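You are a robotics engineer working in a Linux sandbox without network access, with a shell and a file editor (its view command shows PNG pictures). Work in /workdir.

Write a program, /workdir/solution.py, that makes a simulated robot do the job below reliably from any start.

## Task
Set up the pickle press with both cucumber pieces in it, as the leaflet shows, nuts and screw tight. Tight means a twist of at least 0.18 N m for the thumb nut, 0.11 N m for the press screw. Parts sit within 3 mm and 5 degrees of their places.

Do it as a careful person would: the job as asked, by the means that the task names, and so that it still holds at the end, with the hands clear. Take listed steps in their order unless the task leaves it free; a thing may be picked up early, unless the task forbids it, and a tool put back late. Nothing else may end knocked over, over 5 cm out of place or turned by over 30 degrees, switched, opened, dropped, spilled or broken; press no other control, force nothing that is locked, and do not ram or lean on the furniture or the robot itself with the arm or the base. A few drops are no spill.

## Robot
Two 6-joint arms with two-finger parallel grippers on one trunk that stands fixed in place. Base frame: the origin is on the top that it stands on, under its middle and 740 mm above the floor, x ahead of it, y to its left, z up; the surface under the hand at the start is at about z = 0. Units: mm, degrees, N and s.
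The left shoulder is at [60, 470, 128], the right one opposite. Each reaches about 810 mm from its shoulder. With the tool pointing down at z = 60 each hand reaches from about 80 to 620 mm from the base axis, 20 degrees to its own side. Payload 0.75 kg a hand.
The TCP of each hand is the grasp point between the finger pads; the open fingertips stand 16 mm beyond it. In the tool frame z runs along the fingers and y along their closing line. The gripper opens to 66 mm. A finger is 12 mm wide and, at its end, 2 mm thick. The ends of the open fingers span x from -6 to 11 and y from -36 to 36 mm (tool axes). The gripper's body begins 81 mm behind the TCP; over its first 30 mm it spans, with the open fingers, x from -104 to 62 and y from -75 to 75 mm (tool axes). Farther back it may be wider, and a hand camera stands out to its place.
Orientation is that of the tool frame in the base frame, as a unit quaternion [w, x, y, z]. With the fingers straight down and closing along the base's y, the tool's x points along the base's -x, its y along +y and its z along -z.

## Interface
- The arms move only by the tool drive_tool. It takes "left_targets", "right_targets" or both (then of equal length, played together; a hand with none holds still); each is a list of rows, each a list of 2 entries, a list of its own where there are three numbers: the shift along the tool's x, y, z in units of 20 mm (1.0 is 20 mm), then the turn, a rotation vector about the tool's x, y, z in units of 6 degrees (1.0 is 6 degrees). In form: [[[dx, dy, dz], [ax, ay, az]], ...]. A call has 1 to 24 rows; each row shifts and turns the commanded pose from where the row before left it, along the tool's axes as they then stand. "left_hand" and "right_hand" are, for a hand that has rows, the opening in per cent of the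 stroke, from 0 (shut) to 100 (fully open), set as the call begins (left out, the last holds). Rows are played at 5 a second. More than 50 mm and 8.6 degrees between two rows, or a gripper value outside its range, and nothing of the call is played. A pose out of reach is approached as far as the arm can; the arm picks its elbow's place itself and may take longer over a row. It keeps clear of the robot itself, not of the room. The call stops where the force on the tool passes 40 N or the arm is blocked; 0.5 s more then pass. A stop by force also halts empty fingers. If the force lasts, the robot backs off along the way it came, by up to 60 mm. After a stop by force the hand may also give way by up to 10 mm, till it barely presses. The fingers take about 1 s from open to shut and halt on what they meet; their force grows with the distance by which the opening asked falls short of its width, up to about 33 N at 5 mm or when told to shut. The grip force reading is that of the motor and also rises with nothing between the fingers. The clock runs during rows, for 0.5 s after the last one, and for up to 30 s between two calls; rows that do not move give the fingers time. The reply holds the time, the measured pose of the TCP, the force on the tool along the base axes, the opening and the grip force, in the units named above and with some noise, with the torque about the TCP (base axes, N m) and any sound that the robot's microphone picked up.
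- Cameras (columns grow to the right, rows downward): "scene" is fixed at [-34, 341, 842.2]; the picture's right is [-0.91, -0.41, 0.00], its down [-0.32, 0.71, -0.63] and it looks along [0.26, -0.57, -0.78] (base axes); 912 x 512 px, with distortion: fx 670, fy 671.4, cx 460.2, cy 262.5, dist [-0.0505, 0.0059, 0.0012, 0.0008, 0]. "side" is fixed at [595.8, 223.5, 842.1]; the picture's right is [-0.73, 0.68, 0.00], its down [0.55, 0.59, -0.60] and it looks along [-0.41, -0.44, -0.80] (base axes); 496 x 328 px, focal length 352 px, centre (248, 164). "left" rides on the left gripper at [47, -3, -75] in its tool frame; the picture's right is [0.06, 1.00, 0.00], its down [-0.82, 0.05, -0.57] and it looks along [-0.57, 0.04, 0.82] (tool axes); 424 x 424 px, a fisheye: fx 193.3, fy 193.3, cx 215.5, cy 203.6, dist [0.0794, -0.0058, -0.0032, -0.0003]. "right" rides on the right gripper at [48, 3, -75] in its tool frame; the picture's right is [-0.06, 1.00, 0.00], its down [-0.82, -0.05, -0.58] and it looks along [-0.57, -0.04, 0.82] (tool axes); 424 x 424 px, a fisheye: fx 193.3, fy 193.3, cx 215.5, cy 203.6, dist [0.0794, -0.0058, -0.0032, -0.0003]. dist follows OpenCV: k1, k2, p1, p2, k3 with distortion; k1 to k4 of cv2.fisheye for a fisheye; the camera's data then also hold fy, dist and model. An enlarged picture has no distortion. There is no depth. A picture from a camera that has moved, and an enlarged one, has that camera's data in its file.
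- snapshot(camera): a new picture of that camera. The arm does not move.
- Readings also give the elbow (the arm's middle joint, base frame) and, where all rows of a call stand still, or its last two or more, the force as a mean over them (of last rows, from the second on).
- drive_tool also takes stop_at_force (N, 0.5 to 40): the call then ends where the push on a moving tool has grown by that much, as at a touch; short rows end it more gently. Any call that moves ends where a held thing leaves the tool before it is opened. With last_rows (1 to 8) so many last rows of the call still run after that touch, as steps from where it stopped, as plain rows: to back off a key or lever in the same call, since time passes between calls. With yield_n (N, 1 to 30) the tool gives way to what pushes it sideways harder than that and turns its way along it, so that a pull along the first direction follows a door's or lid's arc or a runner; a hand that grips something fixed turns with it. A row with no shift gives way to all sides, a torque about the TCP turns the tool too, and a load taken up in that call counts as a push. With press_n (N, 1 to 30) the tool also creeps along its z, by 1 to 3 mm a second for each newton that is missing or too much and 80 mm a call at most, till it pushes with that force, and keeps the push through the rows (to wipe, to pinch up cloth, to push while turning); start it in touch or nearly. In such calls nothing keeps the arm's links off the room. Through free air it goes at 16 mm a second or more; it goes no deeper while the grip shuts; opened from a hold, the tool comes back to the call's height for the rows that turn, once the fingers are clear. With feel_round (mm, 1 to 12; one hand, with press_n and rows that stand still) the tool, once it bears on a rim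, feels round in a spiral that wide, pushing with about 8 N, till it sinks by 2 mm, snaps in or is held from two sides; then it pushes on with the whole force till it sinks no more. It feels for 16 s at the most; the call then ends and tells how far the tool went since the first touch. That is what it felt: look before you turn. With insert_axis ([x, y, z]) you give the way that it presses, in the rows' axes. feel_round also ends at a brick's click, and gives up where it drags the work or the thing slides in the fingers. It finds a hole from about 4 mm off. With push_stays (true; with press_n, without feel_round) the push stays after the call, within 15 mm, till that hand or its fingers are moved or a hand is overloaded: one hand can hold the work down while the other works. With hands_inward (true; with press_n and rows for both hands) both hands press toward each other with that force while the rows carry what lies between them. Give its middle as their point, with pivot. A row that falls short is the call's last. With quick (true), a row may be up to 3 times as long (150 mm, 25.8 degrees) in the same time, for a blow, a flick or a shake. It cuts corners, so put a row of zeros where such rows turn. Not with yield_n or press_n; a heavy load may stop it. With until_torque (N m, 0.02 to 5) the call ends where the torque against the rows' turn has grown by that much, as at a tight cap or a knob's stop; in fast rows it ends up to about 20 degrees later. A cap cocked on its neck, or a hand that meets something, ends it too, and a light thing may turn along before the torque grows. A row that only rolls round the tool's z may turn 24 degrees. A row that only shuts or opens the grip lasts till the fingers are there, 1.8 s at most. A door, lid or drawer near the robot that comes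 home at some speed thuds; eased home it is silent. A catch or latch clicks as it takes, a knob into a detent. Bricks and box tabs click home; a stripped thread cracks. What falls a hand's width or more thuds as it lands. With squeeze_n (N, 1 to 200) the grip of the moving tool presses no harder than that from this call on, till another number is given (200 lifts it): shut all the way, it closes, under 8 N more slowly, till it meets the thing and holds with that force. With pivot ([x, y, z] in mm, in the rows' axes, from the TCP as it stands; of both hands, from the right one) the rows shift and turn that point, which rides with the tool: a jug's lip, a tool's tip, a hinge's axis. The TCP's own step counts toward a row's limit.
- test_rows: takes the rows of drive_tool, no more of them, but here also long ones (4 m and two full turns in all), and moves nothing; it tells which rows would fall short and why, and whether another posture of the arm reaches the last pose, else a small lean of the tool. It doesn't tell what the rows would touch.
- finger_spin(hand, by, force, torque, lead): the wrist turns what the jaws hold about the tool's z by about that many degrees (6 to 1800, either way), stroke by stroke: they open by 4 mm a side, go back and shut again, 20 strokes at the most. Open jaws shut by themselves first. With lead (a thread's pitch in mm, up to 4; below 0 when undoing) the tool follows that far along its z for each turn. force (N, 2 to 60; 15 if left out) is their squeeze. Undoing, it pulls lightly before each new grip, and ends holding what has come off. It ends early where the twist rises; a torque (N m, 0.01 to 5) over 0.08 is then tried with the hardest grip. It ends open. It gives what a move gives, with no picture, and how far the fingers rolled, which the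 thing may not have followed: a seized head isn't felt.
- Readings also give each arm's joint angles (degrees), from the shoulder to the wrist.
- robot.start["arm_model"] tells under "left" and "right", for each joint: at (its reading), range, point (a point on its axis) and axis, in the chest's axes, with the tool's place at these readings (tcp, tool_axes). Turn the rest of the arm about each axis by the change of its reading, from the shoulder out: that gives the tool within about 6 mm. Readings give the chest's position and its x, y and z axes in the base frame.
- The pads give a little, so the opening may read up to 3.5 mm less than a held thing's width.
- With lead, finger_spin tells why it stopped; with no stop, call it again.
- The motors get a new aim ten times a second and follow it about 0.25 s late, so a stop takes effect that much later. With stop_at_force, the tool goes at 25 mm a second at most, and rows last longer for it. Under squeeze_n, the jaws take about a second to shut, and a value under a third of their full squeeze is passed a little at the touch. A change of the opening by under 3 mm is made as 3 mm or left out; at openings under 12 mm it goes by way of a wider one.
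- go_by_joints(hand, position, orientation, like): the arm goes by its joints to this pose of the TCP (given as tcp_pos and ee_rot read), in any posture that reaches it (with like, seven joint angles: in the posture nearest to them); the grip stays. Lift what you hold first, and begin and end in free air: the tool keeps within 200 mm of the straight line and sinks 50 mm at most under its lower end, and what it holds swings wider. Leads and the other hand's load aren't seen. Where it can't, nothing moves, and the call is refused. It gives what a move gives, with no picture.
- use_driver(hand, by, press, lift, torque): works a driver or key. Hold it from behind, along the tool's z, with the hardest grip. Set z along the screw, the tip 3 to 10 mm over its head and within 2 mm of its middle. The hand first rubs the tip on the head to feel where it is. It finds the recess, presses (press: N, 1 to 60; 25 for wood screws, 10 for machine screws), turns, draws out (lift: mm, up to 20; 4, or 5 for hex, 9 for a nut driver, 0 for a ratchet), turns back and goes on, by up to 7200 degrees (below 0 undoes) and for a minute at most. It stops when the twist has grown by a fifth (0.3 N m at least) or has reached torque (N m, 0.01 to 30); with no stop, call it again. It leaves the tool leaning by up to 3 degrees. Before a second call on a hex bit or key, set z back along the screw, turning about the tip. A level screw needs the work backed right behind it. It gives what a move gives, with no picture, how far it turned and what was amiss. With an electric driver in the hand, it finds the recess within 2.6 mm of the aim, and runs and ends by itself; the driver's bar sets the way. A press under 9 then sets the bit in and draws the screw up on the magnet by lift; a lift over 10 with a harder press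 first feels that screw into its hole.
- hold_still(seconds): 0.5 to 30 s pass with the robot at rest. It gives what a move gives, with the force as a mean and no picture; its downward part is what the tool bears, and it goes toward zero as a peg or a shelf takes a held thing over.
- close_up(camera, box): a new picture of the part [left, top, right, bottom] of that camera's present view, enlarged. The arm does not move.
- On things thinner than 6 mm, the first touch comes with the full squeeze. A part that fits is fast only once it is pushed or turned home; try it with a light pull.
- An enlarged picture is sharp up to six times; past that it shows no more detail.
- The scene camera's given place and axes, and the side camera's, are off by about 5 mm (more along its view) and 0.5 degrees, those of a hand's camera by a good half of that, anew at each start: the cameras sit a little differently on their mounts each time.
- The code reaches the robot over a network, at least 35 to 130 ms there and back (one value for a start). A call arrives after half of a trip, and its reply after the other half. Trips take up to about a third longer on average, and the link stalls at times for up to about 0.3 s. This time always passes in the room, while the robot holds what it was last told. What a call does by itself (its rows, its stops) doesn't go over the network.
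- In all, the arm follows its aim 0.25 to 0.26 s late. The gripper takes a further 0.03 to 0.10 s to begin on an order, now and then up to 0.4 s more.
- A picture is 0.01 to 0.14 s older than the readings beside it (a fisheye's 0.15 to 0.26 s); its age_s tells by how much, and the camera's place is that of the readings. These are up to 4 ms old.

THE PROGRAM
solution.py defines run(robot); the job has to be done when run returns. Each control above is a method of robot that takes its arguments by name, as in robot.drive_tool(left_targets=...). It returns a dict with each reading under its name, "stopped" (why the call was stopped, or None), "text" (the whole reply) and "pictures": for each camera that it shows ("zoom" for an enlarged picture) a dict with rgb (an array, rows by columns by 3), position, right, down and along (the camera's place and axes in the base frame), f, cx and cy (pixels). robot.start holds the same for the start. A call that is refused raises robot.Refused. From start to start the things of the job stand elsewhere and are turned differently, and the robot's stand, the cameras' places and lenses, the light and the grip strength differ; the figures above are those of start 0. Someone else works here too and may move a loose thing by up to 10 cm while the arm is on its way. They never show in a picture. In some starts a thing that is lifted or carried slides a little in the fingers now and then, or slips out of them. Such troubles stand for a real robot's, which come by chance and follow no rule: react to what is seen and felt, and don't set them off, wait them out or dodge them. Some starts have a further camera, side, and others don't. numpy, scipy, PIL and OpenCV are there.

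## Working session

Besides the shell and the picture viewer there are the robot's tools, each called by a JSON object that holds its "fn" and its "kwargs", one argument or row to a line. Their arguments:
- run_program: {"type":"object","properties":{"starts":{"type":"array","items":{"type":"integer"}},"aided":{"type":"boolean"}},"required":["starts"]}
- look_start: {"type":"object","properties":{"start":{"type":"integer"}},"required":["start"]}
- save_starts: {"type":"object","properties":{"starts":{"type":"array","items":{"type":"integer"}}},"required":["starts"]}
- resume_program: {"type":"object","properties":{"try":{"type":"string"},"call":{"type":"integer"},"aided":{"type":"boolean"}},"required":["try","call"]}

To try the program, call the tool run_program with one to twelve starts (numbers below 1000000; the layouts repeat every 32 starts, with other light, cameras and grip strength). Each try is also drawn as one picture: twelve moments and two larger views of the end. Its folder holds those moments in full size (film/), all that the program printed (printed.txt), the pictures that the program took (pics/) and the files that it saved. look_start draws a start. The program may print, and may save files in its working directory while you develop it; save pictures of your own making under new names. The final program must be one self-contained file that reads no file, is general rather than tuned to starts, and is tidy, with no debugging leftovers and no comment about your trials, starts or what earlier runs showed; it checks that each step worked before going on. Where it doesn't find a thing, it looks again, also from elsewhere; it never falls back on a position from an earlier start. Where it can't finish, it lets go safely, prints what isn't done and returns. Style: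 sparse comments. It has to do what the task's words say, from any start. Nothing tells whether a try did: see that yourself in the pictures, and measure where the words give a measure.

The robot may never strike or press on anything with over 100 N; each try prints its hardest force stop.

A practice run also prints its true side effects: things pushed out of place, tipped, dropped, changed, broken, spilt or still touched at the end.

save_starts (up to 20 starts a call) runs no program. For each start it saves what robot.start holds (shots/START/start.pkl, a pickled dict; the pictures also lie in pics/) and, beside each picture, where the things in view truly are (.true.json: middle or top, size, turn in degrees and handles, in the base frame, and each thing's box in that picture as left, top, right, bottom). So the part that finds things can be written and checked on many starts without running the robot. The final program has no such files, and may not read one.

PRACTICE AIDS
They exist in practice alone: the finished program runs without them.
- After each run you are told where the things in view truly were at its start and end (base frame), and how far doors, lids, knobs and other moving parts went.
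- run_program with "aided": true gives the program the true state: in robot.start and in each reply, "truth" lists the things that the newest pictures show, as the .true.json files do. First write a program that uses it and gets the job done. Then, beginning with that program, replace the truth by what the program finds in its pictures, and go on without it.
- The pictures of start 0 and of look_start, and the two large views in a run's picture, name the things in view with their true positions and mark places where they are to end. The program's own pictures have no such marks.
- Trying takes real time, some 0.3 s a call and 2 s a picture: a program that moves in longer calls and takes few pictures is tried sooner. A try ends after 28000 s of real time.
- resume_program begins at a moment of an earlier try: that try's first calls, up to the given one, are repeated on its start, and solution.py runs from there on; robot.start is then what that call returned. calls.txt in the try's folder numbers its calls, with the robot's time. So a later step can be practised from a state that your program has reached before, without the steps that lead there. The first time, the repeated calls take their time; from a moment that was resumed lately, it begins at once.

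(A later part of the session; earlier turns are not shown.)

View /tmp/a.png

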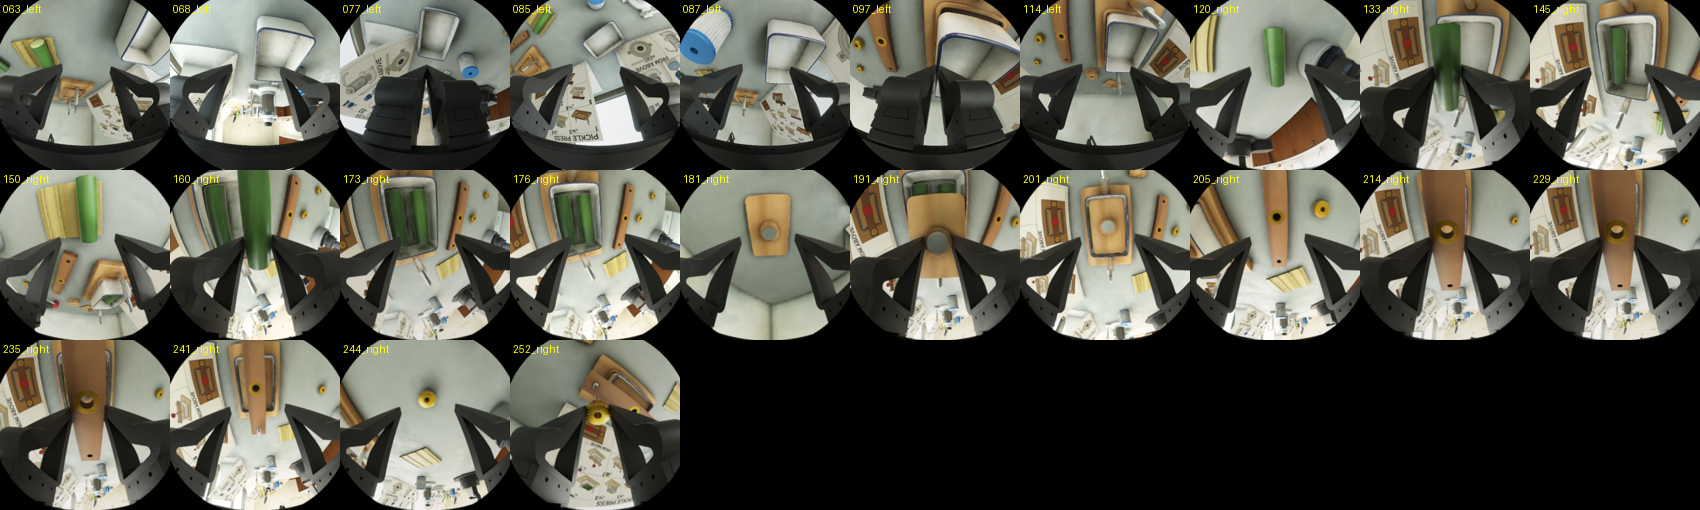

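{"fn": "run_program", "kwargs": {
  "starts": [32001,64002,96004,128006,160008,192010,224012,256014,288016,320018,352020,384021]
}}

```text
start 32001: the program ran to its end; ended at 782 s after 460 calls; force stops 0; side effects: none; picture: runs/078_start32001/film.png
truly, at the start (base frame, mm): enamel dish middle [323.0, 177.0, 25.0], turned -119.0 degrees; cucumber piece middle [42.0, 169.0, 18.0], turned -164.0 degrees; cucumber piece middle [152.0, 192.0, 22.0], turned -39.0 degrees; drop lid middle [340.0, -340.0, 15.0], turned -84.0 degrees; yoke bar middle [126.0, 14.0, 8.0], turned 65.0 degrees; thumb nut middle [158.0, -370.0, 8.0], turned -143.0 degrees; thumb nut middle [13.0, -309.0, 8.0], turned -44.0 degrees; press screw middle [79.0, -168.0, 21.0], turned -45.0 degrees; leaflet middle [517.0, -62.0, 133.0], turned -91.0 degrees; press frame middle [295.0, -70.0, 62.0], turned -90.0 degrees; new cartridge middle [235.0, 350.0, 38.0], turned 90.0 degrees; bamboo board middle [133.0, 215.0, 5.0], turned -53.0 degrees; screw stand middle [200.0, -248.0, 11.0], turned -90.0 degrees; lock knob middle [255.0, 520.0, 159.0], turned -117.0 degrees; filter housing middle [256.0, 521.0, 87.0], turned 107.0 degrees; stained cartridge middle [255.0, 520.0, 70.0], turned 90.0 degrees
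truly, at the end (base frame, mm): enamel dish middle [298.0, -65.0, 47.0], turned -91.0 degrees; cucumber piece middle [277.0, -63.0, 41.0], turned -91.0 degrees; cucumber piece middle [322.0, -65.0, 41.0], turned -91.0 degrees; drop lid middle [298.0, -65.0, 71.0], turned -91.0 degrees; yoke bar middle [299.0, -63.0, 100.0], turned 89.0 degrees; thumb nut middle [297.0, -154.0, 116.0], turned -157.0 degrees; thumb nut middle [301.0, 26.0, 116.0], turned -48.0 degrees; press screw middle [299.0, -63.0, 117.0], turned -140.0 degrees; lock knob middle [255.0, 520.0, 159.0], turned -117.0 degrees; filter housing middle [256.0, 521.0, 87.0], turned 107.0 degrees; stained cartridge middle [255.0, 520.0, 70.0], turned 90.0 degrees; new cartridge middle [235.0, 350.0, 38.0], turned 90.0 degrees; screw stand middle [200.0, -248.0, 11.0], turned -90.0 degrees; leaflet middle [514.0, 550.0, 133.0], turned -90.0 degrees; bamboo board middle [133.0, 215.0, 5.0], turned -52.0 degrees; press frame middle [299.0, -64.0, 62.0], turned -91.0 degrees
The pickle press is set up.

start 64002: the program ran to its end; ended at 743 s after 428 calls; force stops 0; side effects: none; picture: runs/078_start64002/film.png
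truly, at the start (base frame, mm): enamel dish middle [359.0, 136.0, 25.0], turned -88.0 degrees; cucumber piece middle [26.0, 130.0, 15.0], turned 152.0 degrees; cucumber piece middle [293.0, 252.0, 15.0], turned -162.0 degrees; drop lid middle [425.0, -290.0, 15.0], turned -7.0 degrees; yoke bar middle [222.0, -81.0, 8.0], turned -78.0 degrees; thumb nut middle [103.0, -110.0, 8.0], turned -40.0 degrees; thumb nut middle [234.0, -362.0, 8.0], turned -5.0 degrees; press screw middle [148.0, -254.0, 21.0], turned 162.0 degrees; screw stand middle [250.0, -248.0, 11.0], turned -90.0 degrees; press frame middle [345.0, -70.0, 62.0], turned -90.0 degrees; bamboo board middle [225.0, 145.0, 5.0], turned -90.0 degrees; leaflet middle [549.0, 14.0, 133.0], turned -86.0 degrees; new cartridge middle [285.0, 350.0, 38.0], turned 90.0 degrees; lock knob middle [305.0, 520.0, 159.0], turned -90.0 degrees
truly, at the end (base frame, mm): enamel dish middle [345.0, -69.0, 47.0], turned -89.0 degrees; cucumber piece middle [368.0, -73.0, 41.0], turned 91.0 degrees; cucumber piece middle [323.0, -70.0, 41.0], turned 91.0 degrees; drop lid middle [346.0, -69.0, 71.0], turned -89.0 degrees; yoke bar middle [347.0, -67.0, 100.0], turned -89.0 degrees; thumb nut middle [345.0, 22.0, 116.0], turned -75.0 degrees; thumb nut middle [347.0, -158.0, 116.0], turned -24.0 degrees; press screw middle [347.0, -67.0, 117.0], turned -60.0 degrees; lock knob middle [305.0, 520.0, 159.0], turned -90.0 degrees; filter housing middle [305.0, 520.0, 87.0], turned 90.0 degrees; new cartridge middle [285.0, 350.0, 38.0], turned 90.0 degrees; stained cartridge middle [305.0, 520.0, 70.0], turned 90.0 degrees; screw stand middle [250.0, -248.0, 11.0], turned -90.0 degrees; leaflet middle [563.0, 550.0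, 133.0], turned -90.0 degrees; bamboo board middle [225.0, 145.0, 5.0], turned -90.0 degrees; press frame middle [346.0, -68.0, 62.0], turned -89.0 degrees
The pickle press is set up.

start 96004: the program ran to its end; ended at 827 s after 503 calls; force stops 0; side effects: none; picture: runs/078_start96004/film.png
truly, at the start (base frame, mm): enamel dish middle [419.0, 180.0, 25.0], turned -105.0 degrees; cucumber piece middle [124.0, 195.0, 15.0], turned -19.0 degrees; cucumber piece middle [140.0, 22.0, 15.0], turned 1.0 degrees; drop lid middle [406.0, -305.0, 15.0], turned 77.0 degrees; yoke bar middle [169.0, -270.0, 8.0], turned -91.0 degrees; thumb nut middle [288.0, -329.0, 8.0], turned 16.0 degrees; thumb nut middle [226.0, -117.0, 8.0], turned -148.0 degrees; press screw middle [129.0, -75.0, 21.0], turned 155.0 degrees; bamboo board middle [275.0, 145.0, 5.0], turned -90.0 degrees; press frame middle [395.0, -70.0, 62.0], turned -90.0 degrees; screw stand middle [300.0, -248.0, 11.0], turned -90.0 degrees; new cartridge middle [335.0, 350.0, 38.0], turned 90.0 degrees; leaflet middle [614.0, -70.0, 133.0], turned -90.0 degrees; lock knob middle [355.0, 520.0, 159.0], turned -90.0 degrees; sealing collar middle [355.0, 520.0, 116.0], turned -90.0 degrees; filter housing middle [355.0, 520.0, 87.0], turned 90.0 degrees
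truly, at the end (base frame, mm): enamel dish middle [390.0, -71.0, 47.0], turned -91.0 degrees; cucumber piece middle [368.0, -70.0, 41.0], turned -90.0 degrees; cucumber piece middle [413.0, -70.0, 41.0], turned 89.0 degrees; drop lid middle [391.0, -70.0, 71.0], turned 90.0 degrees; yoke bar middle [390.0, -70.0, 100.0], turned -90.0 degrees; thumb nut middle [392.0, 20.0, 116.0], turned 11.0 degrees; thumb nut middle [390.0, -160.0, 116.0], turned -173.0 degrees; press screw middle [390.0, -70.0, 117.0], turned -45.0 degrees; lock knob middle [355.0, 520.0, 159.0], turned -90.0 degrees; filter housing middle [355.0, 520.0, 87.0], turned 90.0 degrees; new cartridge middle [335.0, 350.0, 38.0], turned 90.0 degrees; stained cartridge middle [355.0, 520.0, 70.0], turned 90.0 degrees; screw stand middle [300.0, -248.0, 11.0], turned -90.0 degrees; bamboo board middle [275.0, 145.0, 5.0], turned -90.0 degrees; leaflet middle [613.0, 550.0, 133.0], turned -90.0 degrees; steel tray middle [335.0, 710.0, 14.0], turned -90.0 degrees
The pickle press is set up.

start 128006: the program ran to its end; ended at 846 s after 489 calls; force stops 0; side effects: none; picture: runs/078_start128006/film.png
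truly, at the start (base frame, mm): enamel dish middle [426.0, 114.0, 25.0], turned -89.0 degrees; cucumber piece middle [201.0, 192.0, 19.0], turned 96.0 degrees; cucumber piece middle [119.0, 44.0, 15.0], turned -121.0 degrees; drop lid middle [244.0, -466.0, 15.0], turned -161.0 degrees; yoke bar middle [224.0, -151.0, 8.0], turned -90.0 degrees; thumb nut middle [161.0, -117.0, 8.0], turned 104.0 degrees; thumb nut middle [149.0, -205.0, 8.0], turned 44.0 degrees; press screw middle [82.0, -301.0, 21.0], turned 115.0 degrees; leaflet middle [547.0, -192.0, 133.0], turned -95.0 degrees; press frame middle [345.0, -120.0, 62.0], turned -90.0 degrees; screw stand middle [250.0, -298.0, 11.0], turned -90.0 degrees; bamboo board middle [256.0, 103.0, 5.0], turned -96.0 degrees; new cartridge middle [285.0, 300.0, 38.0], turned 90.0 degrees; lock knob middle [305.0, 470.0, 159.0], turned -90.0 degrees; sealing collar middle [305.0, 470.0, 116.0], turned -90.0 degrees; filter housing middle [305.0, 470.0, 87.0], turned 90.0 degrees
truly, at the end (base frame, mm): enamel dish middle [335.0, -123.0, 47.0], turned -91.0 degrees; cucumber piece middle [313.0, -118.0, 41.0], turned 89.0 degrees; cucumber piece middle [358.0, -121.0, 41.0], turned -91.0 degrees; drop lid middle [335.0, -123.0, 71.0], turned -91.0 degrees; yoke bar middle [334.0, -123.0, 100.0], turned -91.0 degrees; thumb nut middle [336.0, -33.0, 116.0], turned 80.0 degrees; thumb nut middle [332.0, -213.0, 116.0], turned -17.0 degrees; press screw middle [334.0, -123.0, 117.0], turned -151.0 degrees; filter housing middle [305.0, 470.0, 87.0], turned 90.0 degrees; stained cartridge middle [305.0, 470.0, 70.0], turned 90.0 degrees; new cartridge middle [285.0, 300.0, 38.0], turned 90.0 degrees; screw stand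 middle [250.0, -298.0, 11.0], turned -90.0 degrees; leaflet middle [564.0, 500.0, 133.0], turned -90.0 degrees; leaflet middle [547.0, -192.0, 133.0], turned -95.0 degrees; press frame middle [334.0, -123.0, 62.0], turned -91.0 degrees; steel tray middle [285.0, 660.0, 14.0], turned -90.0 degrees
The pickle press is set up.

start 160008: the program ran to its end; ended at 812 s after 463 calls; force stops 0; side effects: none; picture: runs/078_start160008/film.png
truly, at the start (base frame, mm): enamel dish middle [368.0, 158.0, 25.0], turned -91.0 degrees; cucumber piece middle [146.0, -24.0, 15.0], turned -86.0 degrees; cucumber piece middle [120.0, 158.0, 21.0], turned 94.0 degrees; drop lid middle [428.0, -347.0, 15.0], turned -34.0 degrees; yoke bar middle [97.0, -253.0, 8.0], turned 75.0 degrees; thumb nut middle [329.0, -390.0, 8.0], turned -5.0 degrees; thumb nut middle [204.0, -138.0, 8.0], turned 122.0 degrees; press screw middle [228.0, -25.0, 21.0], turned -110.0 degrees; press frame middle [345.0, -70.0, 62.0], turned -90.0 degrees; screw stand middle [250.0, -248.0, 11.0], turned -90.0 degrees; leaflet middle [555.0, -53.0, 133.0], turned -90.0 degrees; bamboo board middle [124.0, 114.0, 5.0], turned -82.0 degrees; new cartridge middle [285.0, 350.0, 38.0], turned 90.0 degrees
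truly, at the end (base frame, mm): enamel dish middle [346.0, -67.0, 47.0], turned -92.0 degrees; cucumber piece middle [370.0, -65.0, 41.0], turned -92.0 degrees; cucumber piece middle [324.0, -65.0, 41.0], turned 88.0 degrees; drop lid middle [347.0, -68.0, 71.0], turned 89.0 degrees; yoke bar middle [347.0, -67.0, 100.0], turned 88.0 degrees; thumb nut middle [349.0, 22.0, 116.0], turned 47.0 degrees; thumb nut middle [344.0, -158.0, 116.0], turned 104.0 degrees; press screw middle [347.0, -67.0, 117.0], turned -62.0 degrees; lock knob middle [305.0, 520.0, 159.0], turned -90.0 degrees; filter housing middle [305.0, 520.0, 87.0], turned 90.0 degrees; stained cartridge middle [305.0, 520.0, 70.0], turned 90.0 degrees; new cartridge middle [285.0, 350.0, 38.0], turned 90.0 degrees; screw stand middle [250.0, -248.0, 11.0], turned -90.0 degrees; leaflet middle [563.0, 550.0, 133.0], turned -90.0 degrees; steel tray middle [285.0, 710.0, 14.0], turned -90.0 degrees; press frame middle [346.0, -68.0, 62.0], turned -92.0 degrees
The pickle press is set up.

start 192010: the program ran to its end; ended at 817 s after 485 calls; force stops 0; side effects: none; picture: runs/078_start192010/film.png
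truly, at the start (base frame, mm): enamel dish middle [415.0, 208.0, 25.0], turned -62.0 degrees; cucumber piece middle [19.0, 128.0, 15.0], turned -78.0 degrees; cucumber piece middle [268.0, 143.0, 21.0], turned -80.0 degrees; drop lid middle [370.0, -283.0, 15.0], turned 102.0 degrees; yoke bar middle [134.0, -39.0, 8.0], turned 98.0 degrees; thumb nut middle [223.0, -184.0, 8.0], turned -98.0 degrees; thumb nut middle [277.0, -338.0, 8.0], turned 71.0 degrees; press screw middle [128.0, -345.0, 21.0], turned -29.0 degrees; bamboo board middle [264.0, 197.0, 5.0], turned -87.0 degrees; new cartridge middle [285.0, 350.0, 38.0], turned 90.0 degrees; press frame middle [345.0, -70.0, 62.0], turned -90.0 degrees; screw stand middle [250.0, -248.0, 11.0], turned -90.0 degrees; leaflet middle [546.0, -127.0, 133.0], turned -88.0 degrees; lock knob middle [305.0, 520.0, 159.0], turned -90.0 degrees; sealing collar middle [305.0, 520.0, 116.0], turned -90.0 degrees; filter housing middle [305.0, 520.0, 87.0], turned 90.0 degrees
truly, at the end (base frame, mm): enamel dish middle [346.0, -65.0, 47.0], turned -89.0 degrees; cucumber piece middle [322.0, -65.0, 41.0], turned -89.0 degrees; cucumber piece middle [369.0, -63.0, 41.0], turned 91.0 degrees; drop lid middle [345.0, -65.0, 71.0], turned 91.0 degrees; yoke bar middle [347.0, -66.0, 100.0], turned 91.0 degrees; thumb nut middle [348.0, -155.0, 116.0], turned -112.0 degrees; thumb nut middle [346.0, 25.0, 116.0], turned 46.0 degrees; press screw middle [347.0, -66.0, 117.0], turned 19.0 degrees; lock knob middle [305.0, 520.0, 159.0], turned -90.0 degrees; filter housing middle [305.0, 520.0, 87.0], turned 90.0 degrees; stained cartridge middle [305.0, 520.0, 70.0], turned 90.0 degrees; new cartridge middle [285.0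, 350.0, 38.0], turned 90.0 degrees; screw stand middle [250.0, -248.0, 11.0], turned -90.0 degrees; bamboo board middle [264.0, 197.0, 5.0], turned -87.0 degrees; leaflet middle [563.0, 550.0, 133.0], turned -90.0 degrees; leaflet middle [546.0, -127.0, 133.0], turned -88.0 degrees
The pickle press is set up.

start 224012: the program ran to its end; ended at 908 s after 523 calls; force stops 0; side effects: none; picture: runs/078_start224012/film.png
truly, at the start (base frame, mm): enamel dish middle [480.0, 190.0, 25.0], turned 110.0 degrees; cucumber piece middle [333.0, 109.0, 21.0], turned -83.0 degrees; cucumber piece middle [149.0, 36.0, 15.0], turned 49.0 degrees; drop lid middle [423.0, -467.0, 15.0], turned 154.0 degrees; yoke bar middle [270.0, -140.0, 8.0], turned -101.0 degrees; thumb nut middle [190.0, -467.0, 8.0], turned 66.0 degrees; thumb nut middle [187.0, -326.0, 8.0], turned -158.0 degrees; press screw middle [158.0, -88.0, 21.0], turned 14.0 degrees; bamboo board middle [331.0, 64.0, 5.0], turned -95.0 degrees; new cartridge middle [335.0, 300.0, 38.0], turned 90.0 degrees; screw stand middle [300.0, -298.0, 11.0], turned -90.0 degrees; press frame middle [395.0, -120.0, 62.0], turned -90.0 degrees; leaflet middle [594.0, -141.0, 133.0], turned -92.0 degrees; lock knob middle [355.0, 470.0, 159.0], turned -90.0 degrees; sealing collar middle [355.0, 470.0, 116.0], turned -90.0 degrees; filter housing middle [355.0, 470.0, 87.0], turned 90.0 degrees
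truly, at the end (base frame, mm): enamel dish middle [390.0, -119.0, 47.0], turned 91.0 degrees; cucumber piece middle [368.0, -126.0, 41.0], turned -88.0 degrees; cucumber piece middle [413.0, -116.0, 41.0], turned 91.0 degrees; drop lid middle [390.0, -120.0, 71.0], turned -88.0 degrees; yoke bar middle [390.0, -120.0, 100.0], turned -89.0 degrees; thumb nut middle [389.0, -29.0, 116.0], turned -15.0 degrees; thumb nut middle [393.0, -209.0, 116.0], turned 166.0 degrees; press screw middle [390.0, -120.0, 117.0], turned -160.0 degrees; lock knob middle [355.0, 470.0, 159.0], turned -90.0 degrees; filter housing middle [355.0, 470.0, 87.0], turned 90.0 degrees; stained cartridge middle [355.0, 470.0, 70.0], turned 90.0 degrees; new cartridge middle [335.0, 300.0, 38.0], turned 90.0 degrees; screw stand middle [300.0, -298.0, 11.0], turned -90.0 degrees; leaflet middle [614.0, 500.0, 133.0], turned -90.0 degrees; steel tray middle [335.0, 660.0, 14.0], turned -90.0 degrees; press frame middle [391.0, -119.0, 62.0], turned -89.0 degrees
The pickle press is set up.

start 256014: the program ran to its end; ended at 785 s after 479 calls; force stops 0; side effects: none; picture: runs/078_start256014/film.png
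truly, at the start (base frame, mm): enamel dish middle [389.0, 214.0, 25.0], turned 67.0 degrees; cucumber piece middle [122.0, -57.0, 15.0], turned -87.0 degrees; cucumber piece middle [197.0, 142.0, 21.0], turned -101.0 degrees; drop lid middle [120.0, -284.0, 15.0], turned 98.0 degrees; yoke bar middle [382.0, -320.0, 8.0], turned 89.0 degrees; thumb nut middle [327.0, -243.0, 8.0], turned 162.0 degrees; thumb nut middle [221.0, 44.0, 8.0], turned -33.0 degrees; press screw middle [276.0, -354.0, 21.0], turned 114.0 degrees; press frame middle [345.0, -70.0, 62.0], turned -90.0 degrees; screw stand middle [250.0, -248.0, 11.0], turned -90.0 degrees; bamboo board middle [167.0, 148.0, 5.0], turned -101.0 degrees; leaflet middle [564.0, -70.0, 133.0], turned -90.0 degrees; new cartridge middle [285.0, 350.0, 38.0], turned 90.0 degrees; lock knob middle [305.0, 520.0, 159.0], turned -90.0 degrees; sealing collar middle [305.0, 520.0, 116.0], turned -90.0 degrees; filter housing middle [305.0, 520.0, 87.0], turned 90.0 degrees
truly, at the end (base frame, mm): enamel dish middle [348.0, -70.0, 47.0], turned 89.0 degrees; cucumber piece middle [371.0, -71.0, 41.0], turned -91.0 degrees; cucumber piece middle [326.0, -71.0, 41.0], turned -91.0 degrees; drop lid middle [348.0, -71.0, 71.0], turned 89.0 degrees; yoke bar middle [349.0, -71.0, 100.0], turned 89.0 degrees; thumb nut middle [347.0, -160.0, 116.0], turned 144.0 degrees; thumb nut middle [350.0, 20.0, 116.0], turned -51.0 degrees; press screw middle [349.0, -71.0, 117.0], turned -70.0 degrees; lock knob middle [305.0, 520.0, 159.0], turned -90.0 degrees; filter housing middle [305.0, 520.0, 87.0], turned 90.0 degrees; new cartridge middle [285.0, 350.0, 38.0], turned 90.0 degrees; stained cartridge middle [305.0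, 520.0, 70.0], turned 90.0 degrees; screw stand middle [250.0, -248.0, 11.0], turned -90.0 degrees; leaflet middle [563.0, 550.0, 133.0], turned -90.0 degrees; bamboo board middle [167.0, 148.0, 5.0], turned -101.0 degrees; press frame middle [348.0, -70.0, 62.0], turned -91.0 degrees
The pickle press is set up.

start 288016: the program ran to its end; ended at 752 s after 441 calls; force stops 0; side effects: none; picture: runs/078_start288016/film.png
truly, at the start (base frame, mm): enamel dish middle [371.0, 94.0, 25.0], turned -100.0 degrees; cucumber piece middle [150.0, 34.0, 15.0], turned -177.0 degrees; cucumber piece middle [87.0, 261.0, 15.0], turned -174.0 degrees; drop lid middle [380.0, -459.0, 15.0], turned 46.0 degrees; yoke bar middle [241.0, -135.0, 8.0], turned -87.0 degrees; thumb nut middle [278.0, -452.0, 8.0], turned -131.0 degrees; thumb nut middle [149.0, -90.0, 8.0], turned -112.0 degrees; press screw middle [354.0, -332.0, 21.0], turned -13.0 degrees; press frame middle [345.0, -120.0, 62.0], turned -90.0 degrees; bamboo board middle [199.0, 132.0, 5.0], turned -81.0 degrees; screw stand middle [250.0, -298.0, 11.0], turned -90.0 degrees; new cartridge middle [285.0, 300.0, 38.0], turned 90.0 degrees; leaflet middle [564.0, -119.0, 133.0], turned -90.0 degrees; lock knob middle [305.0, 470.0, 159.0], turned -90.0 degrees; sealing collar middle [305.0, 470.0, 116.0], turned -90.0 degrees; filter housing middle [305.0, 470.0, 87.0], turned 90.0 degrees
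truly, at the end (base frame, mm): enamel dish middle [326.0, -120.0, 47.0], turned -90.0 degrees; cucumber piece middle [350.0, -122.0, 41.0], turned -90.0 degrees; cucumber piece middle [301.0, -120.0, 41.0], turned -90.0 degrees; drop lid middle [326.0, -119.0, 71.0], turned 90.0 degrees; yoke bar middle [326.0, -120.0, 100.0], turned -90.0 degrees; thumb nut middle [327.0, -210.0, 116.0], turned -99.0 degrees; thumb nut middle [326.0, -30.0, 116.0], turned -123.0 degrees; press screw middle [326.0, -120.0, 117.0], turned -167.0 degrees; lock knob middle [305.0, 470.0, 159.0], turned -90.0 degrees; filter housing middle [305.0, 470.0, 87.0], turned 90.0 degrees; new cartridge middle [285.0, 300.0, 38.0], turned 90.0 degrees; screw stand middle [250.0, -298.0, 11.0], turned -90.0 degrees; leaflet middle [564.0, 500.0, 133.0], turned -90.0 degrees; press frame middle [327.0, -120.0, 62.0], turned -90.0 degrees; steel tray middle [285.0, 660.0, 14.0], turned -90.0 degrees; bamboo board middle [199.0, 132.0, 5.0], turned -81.0 degrees
The pickle press is set up.

start 320018: the program ran to its end; ended at 738 s after 455 calls; force stops 0; side effects: none; picture: runs/078_start320018/film.png
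truly, at the start (base frame, mm): enamel dish middle [418.0, 191.0, 25.0], turned -99.0 degrees; cucumber piece middle [105.0, -57.0, 15.0], turned -82.0 degrees; cucumber piece middle [281.0, 178.0, 21.0], turned -104.0 degrees; drop lid middle [411.0, -386.0, 15.0], turned -121.0 degrees; yoke bar middle [282.0, -23.0, 8.0], turned -94.0 degrees; thumb nut middle [242.0, -184.0, 8.0], turned 24.0 degrees; thumb nut middle [274.0, -355.0, 8.0], turned -163.0 degrees; press screw middle [177.0, -244.0, 21.0], turned -92.0 degrees; bamboo board middle [251.0, 185.0, 5.0], turned -104.0 degrees; screw stand middle [300.0, -248.0, 11.0], turned -90.0 degrees; new cartridge middle [335.0, 350.0, 38.0], turned 90.0 degrees; press frame middle [395.0, -70.0, 62.0], turned -90.0 degrees; leaflet middle [589.0, -37.0, 133.0], turned -89.0 degrees; lock knob middle [355.0, 520.0, 159.0], turned -90.0 degrees; sealing collar middle [355.0, 520.0, 116.0], turned -90.0 degrees; filter housing middle [355.0, 520.0, 87.0], turned 90.0 degrees
truly, at the end (base frame, mm): enamel dish middle [395.0, -67.0, 47.0], turned -88.0 degrees; cucumber piece middle [375.0, -71.0, 41.0], turned -88.0 degrees; cucumber piece middle [419.0, -66.0, 41.0], turned -88.0 degrees; drop lid middle [396.0, -67.0, 71.0], turned -88.0 degrees; yoke bar middle [396.0, -68.0, 100.0], turned -88.0 degrees; thumb nut middle [393.0, 23.0, 116.0], turned 24.0 degrees; thumb nut middle [399.0, -157.0, 116.0], turned -154.0 degrees; press screw middle [396.0, -68.0, 117.0], turned -42.0 degrees; lock knob middle [355.0, 520.0, 159.0], turned -90.0 degrees; filter housing middle [355.0, 520.0, 87.0], turned 90.0 degrees; new cartridge middle [335.0, 350.0, 38.0], turned 90.0 degrees; stained cartridge middle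 [355.0, 520.0, 70.0], turned 90.0 degrees; screw stand middle [300.0, -248.0, 11.0], turned -90.0 degrees; bamboo board middle [251.0, 185.0, 5.0], turned -104.0 degrees; leaflet middle [614.0, 550.0, 133.0], turned -90.0 degrees; steel tray middle [335.0, 710.0, 14.0], turned -90.0 degrees
The pickle press is set up.

start 352020: the program ran to its end; ended at 931 s after 560 calls; force stops 0; side effects: none; picture: runs/078_start352020/film.png
truly, at the start (base frame, mm): enamel dish middle [437.0, 248.0, 25.0], turned -13.0 degrees; cucumber piece middle [187.0, 299.0, 15.0], turned 11.0 degrees; cucumber piece middle [119.0, 61.0, 15.0], turned -92.0 degrees; drop lid middle [422.0, -342.0, 15.0], turned -3.0 degrees; yoke bar middle [277.0, -32.0, 8.0], turned -82.0 degrees; thumb nut middle [198.0, -341.0, 8.0], turned -154.0 degrees; thumb nut middle [151.0, -250.0, 8.0], turned 76.0 degrees; press screw middle [148.0, -46.0, 21.0], turned 166.0 degrees; bamboo board middle [252.0, 169.0, 5.0], turned -52.0 degrees; screw stand middle [300.0, -248.0, 11.0], turned -90.0 degrees; press frame middle [395.0, -70.0, 62.0], turned -90.0 degrees; new cartridge middle [335.0, 350.0, 38.0], turned 90.0 degrees; leaflet middle [602.0, -59.0, 133.0], turned -89.0 degrees; lock knob middle [355.0, 520.0, 159.0], turned -90.0 degrees; sealing collar middle [355.0, 520.0, 116.0], turned -90.0 degrees; filter housing middle [355.0, 520.0, 87.0], turned 90.0 degrees
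truly, at the end (base frame, mm): enamel dish middle [402.0, -74.0, 47.0], turned -90.0 degrees; cucumber piece middle [426.0, -66.0, 41.0], turned -90.0 degrees; cucumber piece middle [378.0, -71.0, 41.0], turned -89.0 degrees; drop lid middle [401.0, -75.0, 71.0], turned 91.0 degrees; yoke bar middle [403.0, -74.0, 100.0], turned -90.0 degrees; thumb nut middle [403.0, -165.0, 116.0], turned -162.0 degrees; thumb nut middle [402.0, 15.0, 116.0], turned 48.0 degrees; press screw middle [403.0, -74.0, 117.0], turned -179.0 degrees; lock knob middle [355.0, 520.0, 159.0], turned -90.0 degrees; filter housing middle [355.0, 520.0, 87.0], turned 90.0 degrees; new cartridge middle [335.0, 350.0, 38.0], turned 90.0 degrees; stained cartridge middle [355.0, 520.0, 70.0], turned 90.0 degrees; screw stand middle [300.0, -248.0, 11.0], turned -90.0 degrees; bamboo board middle [252.0, 169.0, 5.0], turned -52.0 degrees; leaflet middle [613.0, 550.0, 133.0], turned -90.0 degrees; steel tray middle [335.0, 710.0, 14.0], turned -90.0 degrees
The pickle press is set up.

start 384021: the program ran to its end; ended at 835 s after 518 calls; force stops 0; side effects: none; picture: runs/078_start384021/film.png
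truly, at the start (base frame, mm): enamel dish middle [352.0, 137.0, 25.0], turned -89.0 degrees; cucumber piece middle [74.0, 211.0, 15.0], turned -80.0 degrees; cucumber piece middle [256.0, 180.0, 21.0], turned 88.0 degrees; drop lid middle [317.0, -397.0, 15.0], turned 78.0 degrees; yoke bar middle [135.0, -47.0, 8.0], turned 87.0 degrees; thumb nut middle [94.0, -290.0, 8.0], turned -1.0 degrees; thumb nut middle [231.0, -405.0, 8.0], turned 73.0 degrees; press screw middle [111.0, -203.0, 21.0], turned 172.0 degrees; screw stand middle [250.0, -248.0, 11.0], turned -90.0 degrees; press frame middle [345.0, -70.0, 62.0], turned -90.0 degrees; bamboo board middle [226.0, 143.0, 5.0], turned -89.0 degrees; leaflet middle [548.0, -14.0, 133.0], turned -84.0 degrees; new cartridge middle [285.0, 350.0, 38.0], turned 90.0 degrees
truly, at the end (base frame, mm): enamel dish middle [348.0, -59.0, 47.0], turned -89.0 degrees; cucumber piece middle [372.0, -57.0, 41.0], turned -89.0 degrees; cucumber piece middle [326.0, -56.0, 41.0], turned 91.0 degrees; drop lid middle [349.0, -59.0, 71.0], turned 91.0 degrees; yoke bar middle [347.0, -60.0, 100.0], turned 91.0 degrees; thumb nut middle [347.0, 31.0, 116.0], turned 22.0 degrees; thumb nut middle [350.0, -149.0, 116.0], turned 62.0 degrees; press screw middle [347.0, -60.0, 117.0], turned -162.0 degrees; filter housing middle [305.0, 520.0, 87.0], turned 90.0 degrees; new cartridge middle [285.0, 350.0, 38.0], turned 90.0 degrees; stained cartridge middle [305.0, 520.0, 70.0], turned 90.0 degrees; screw stand middle [250.0, -248.0, 11.0], turned -90.0 degrees; leaflet middle [564.0, 550.0, 133.0], turned -90.0 degrees; bamboo board middle [226.0, 144.0, 4.0], turned -89.0 degrees; press frame middle [348.0, -59.0, 62.0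], turned -89.0 degrees
The pickle press is set up.
```

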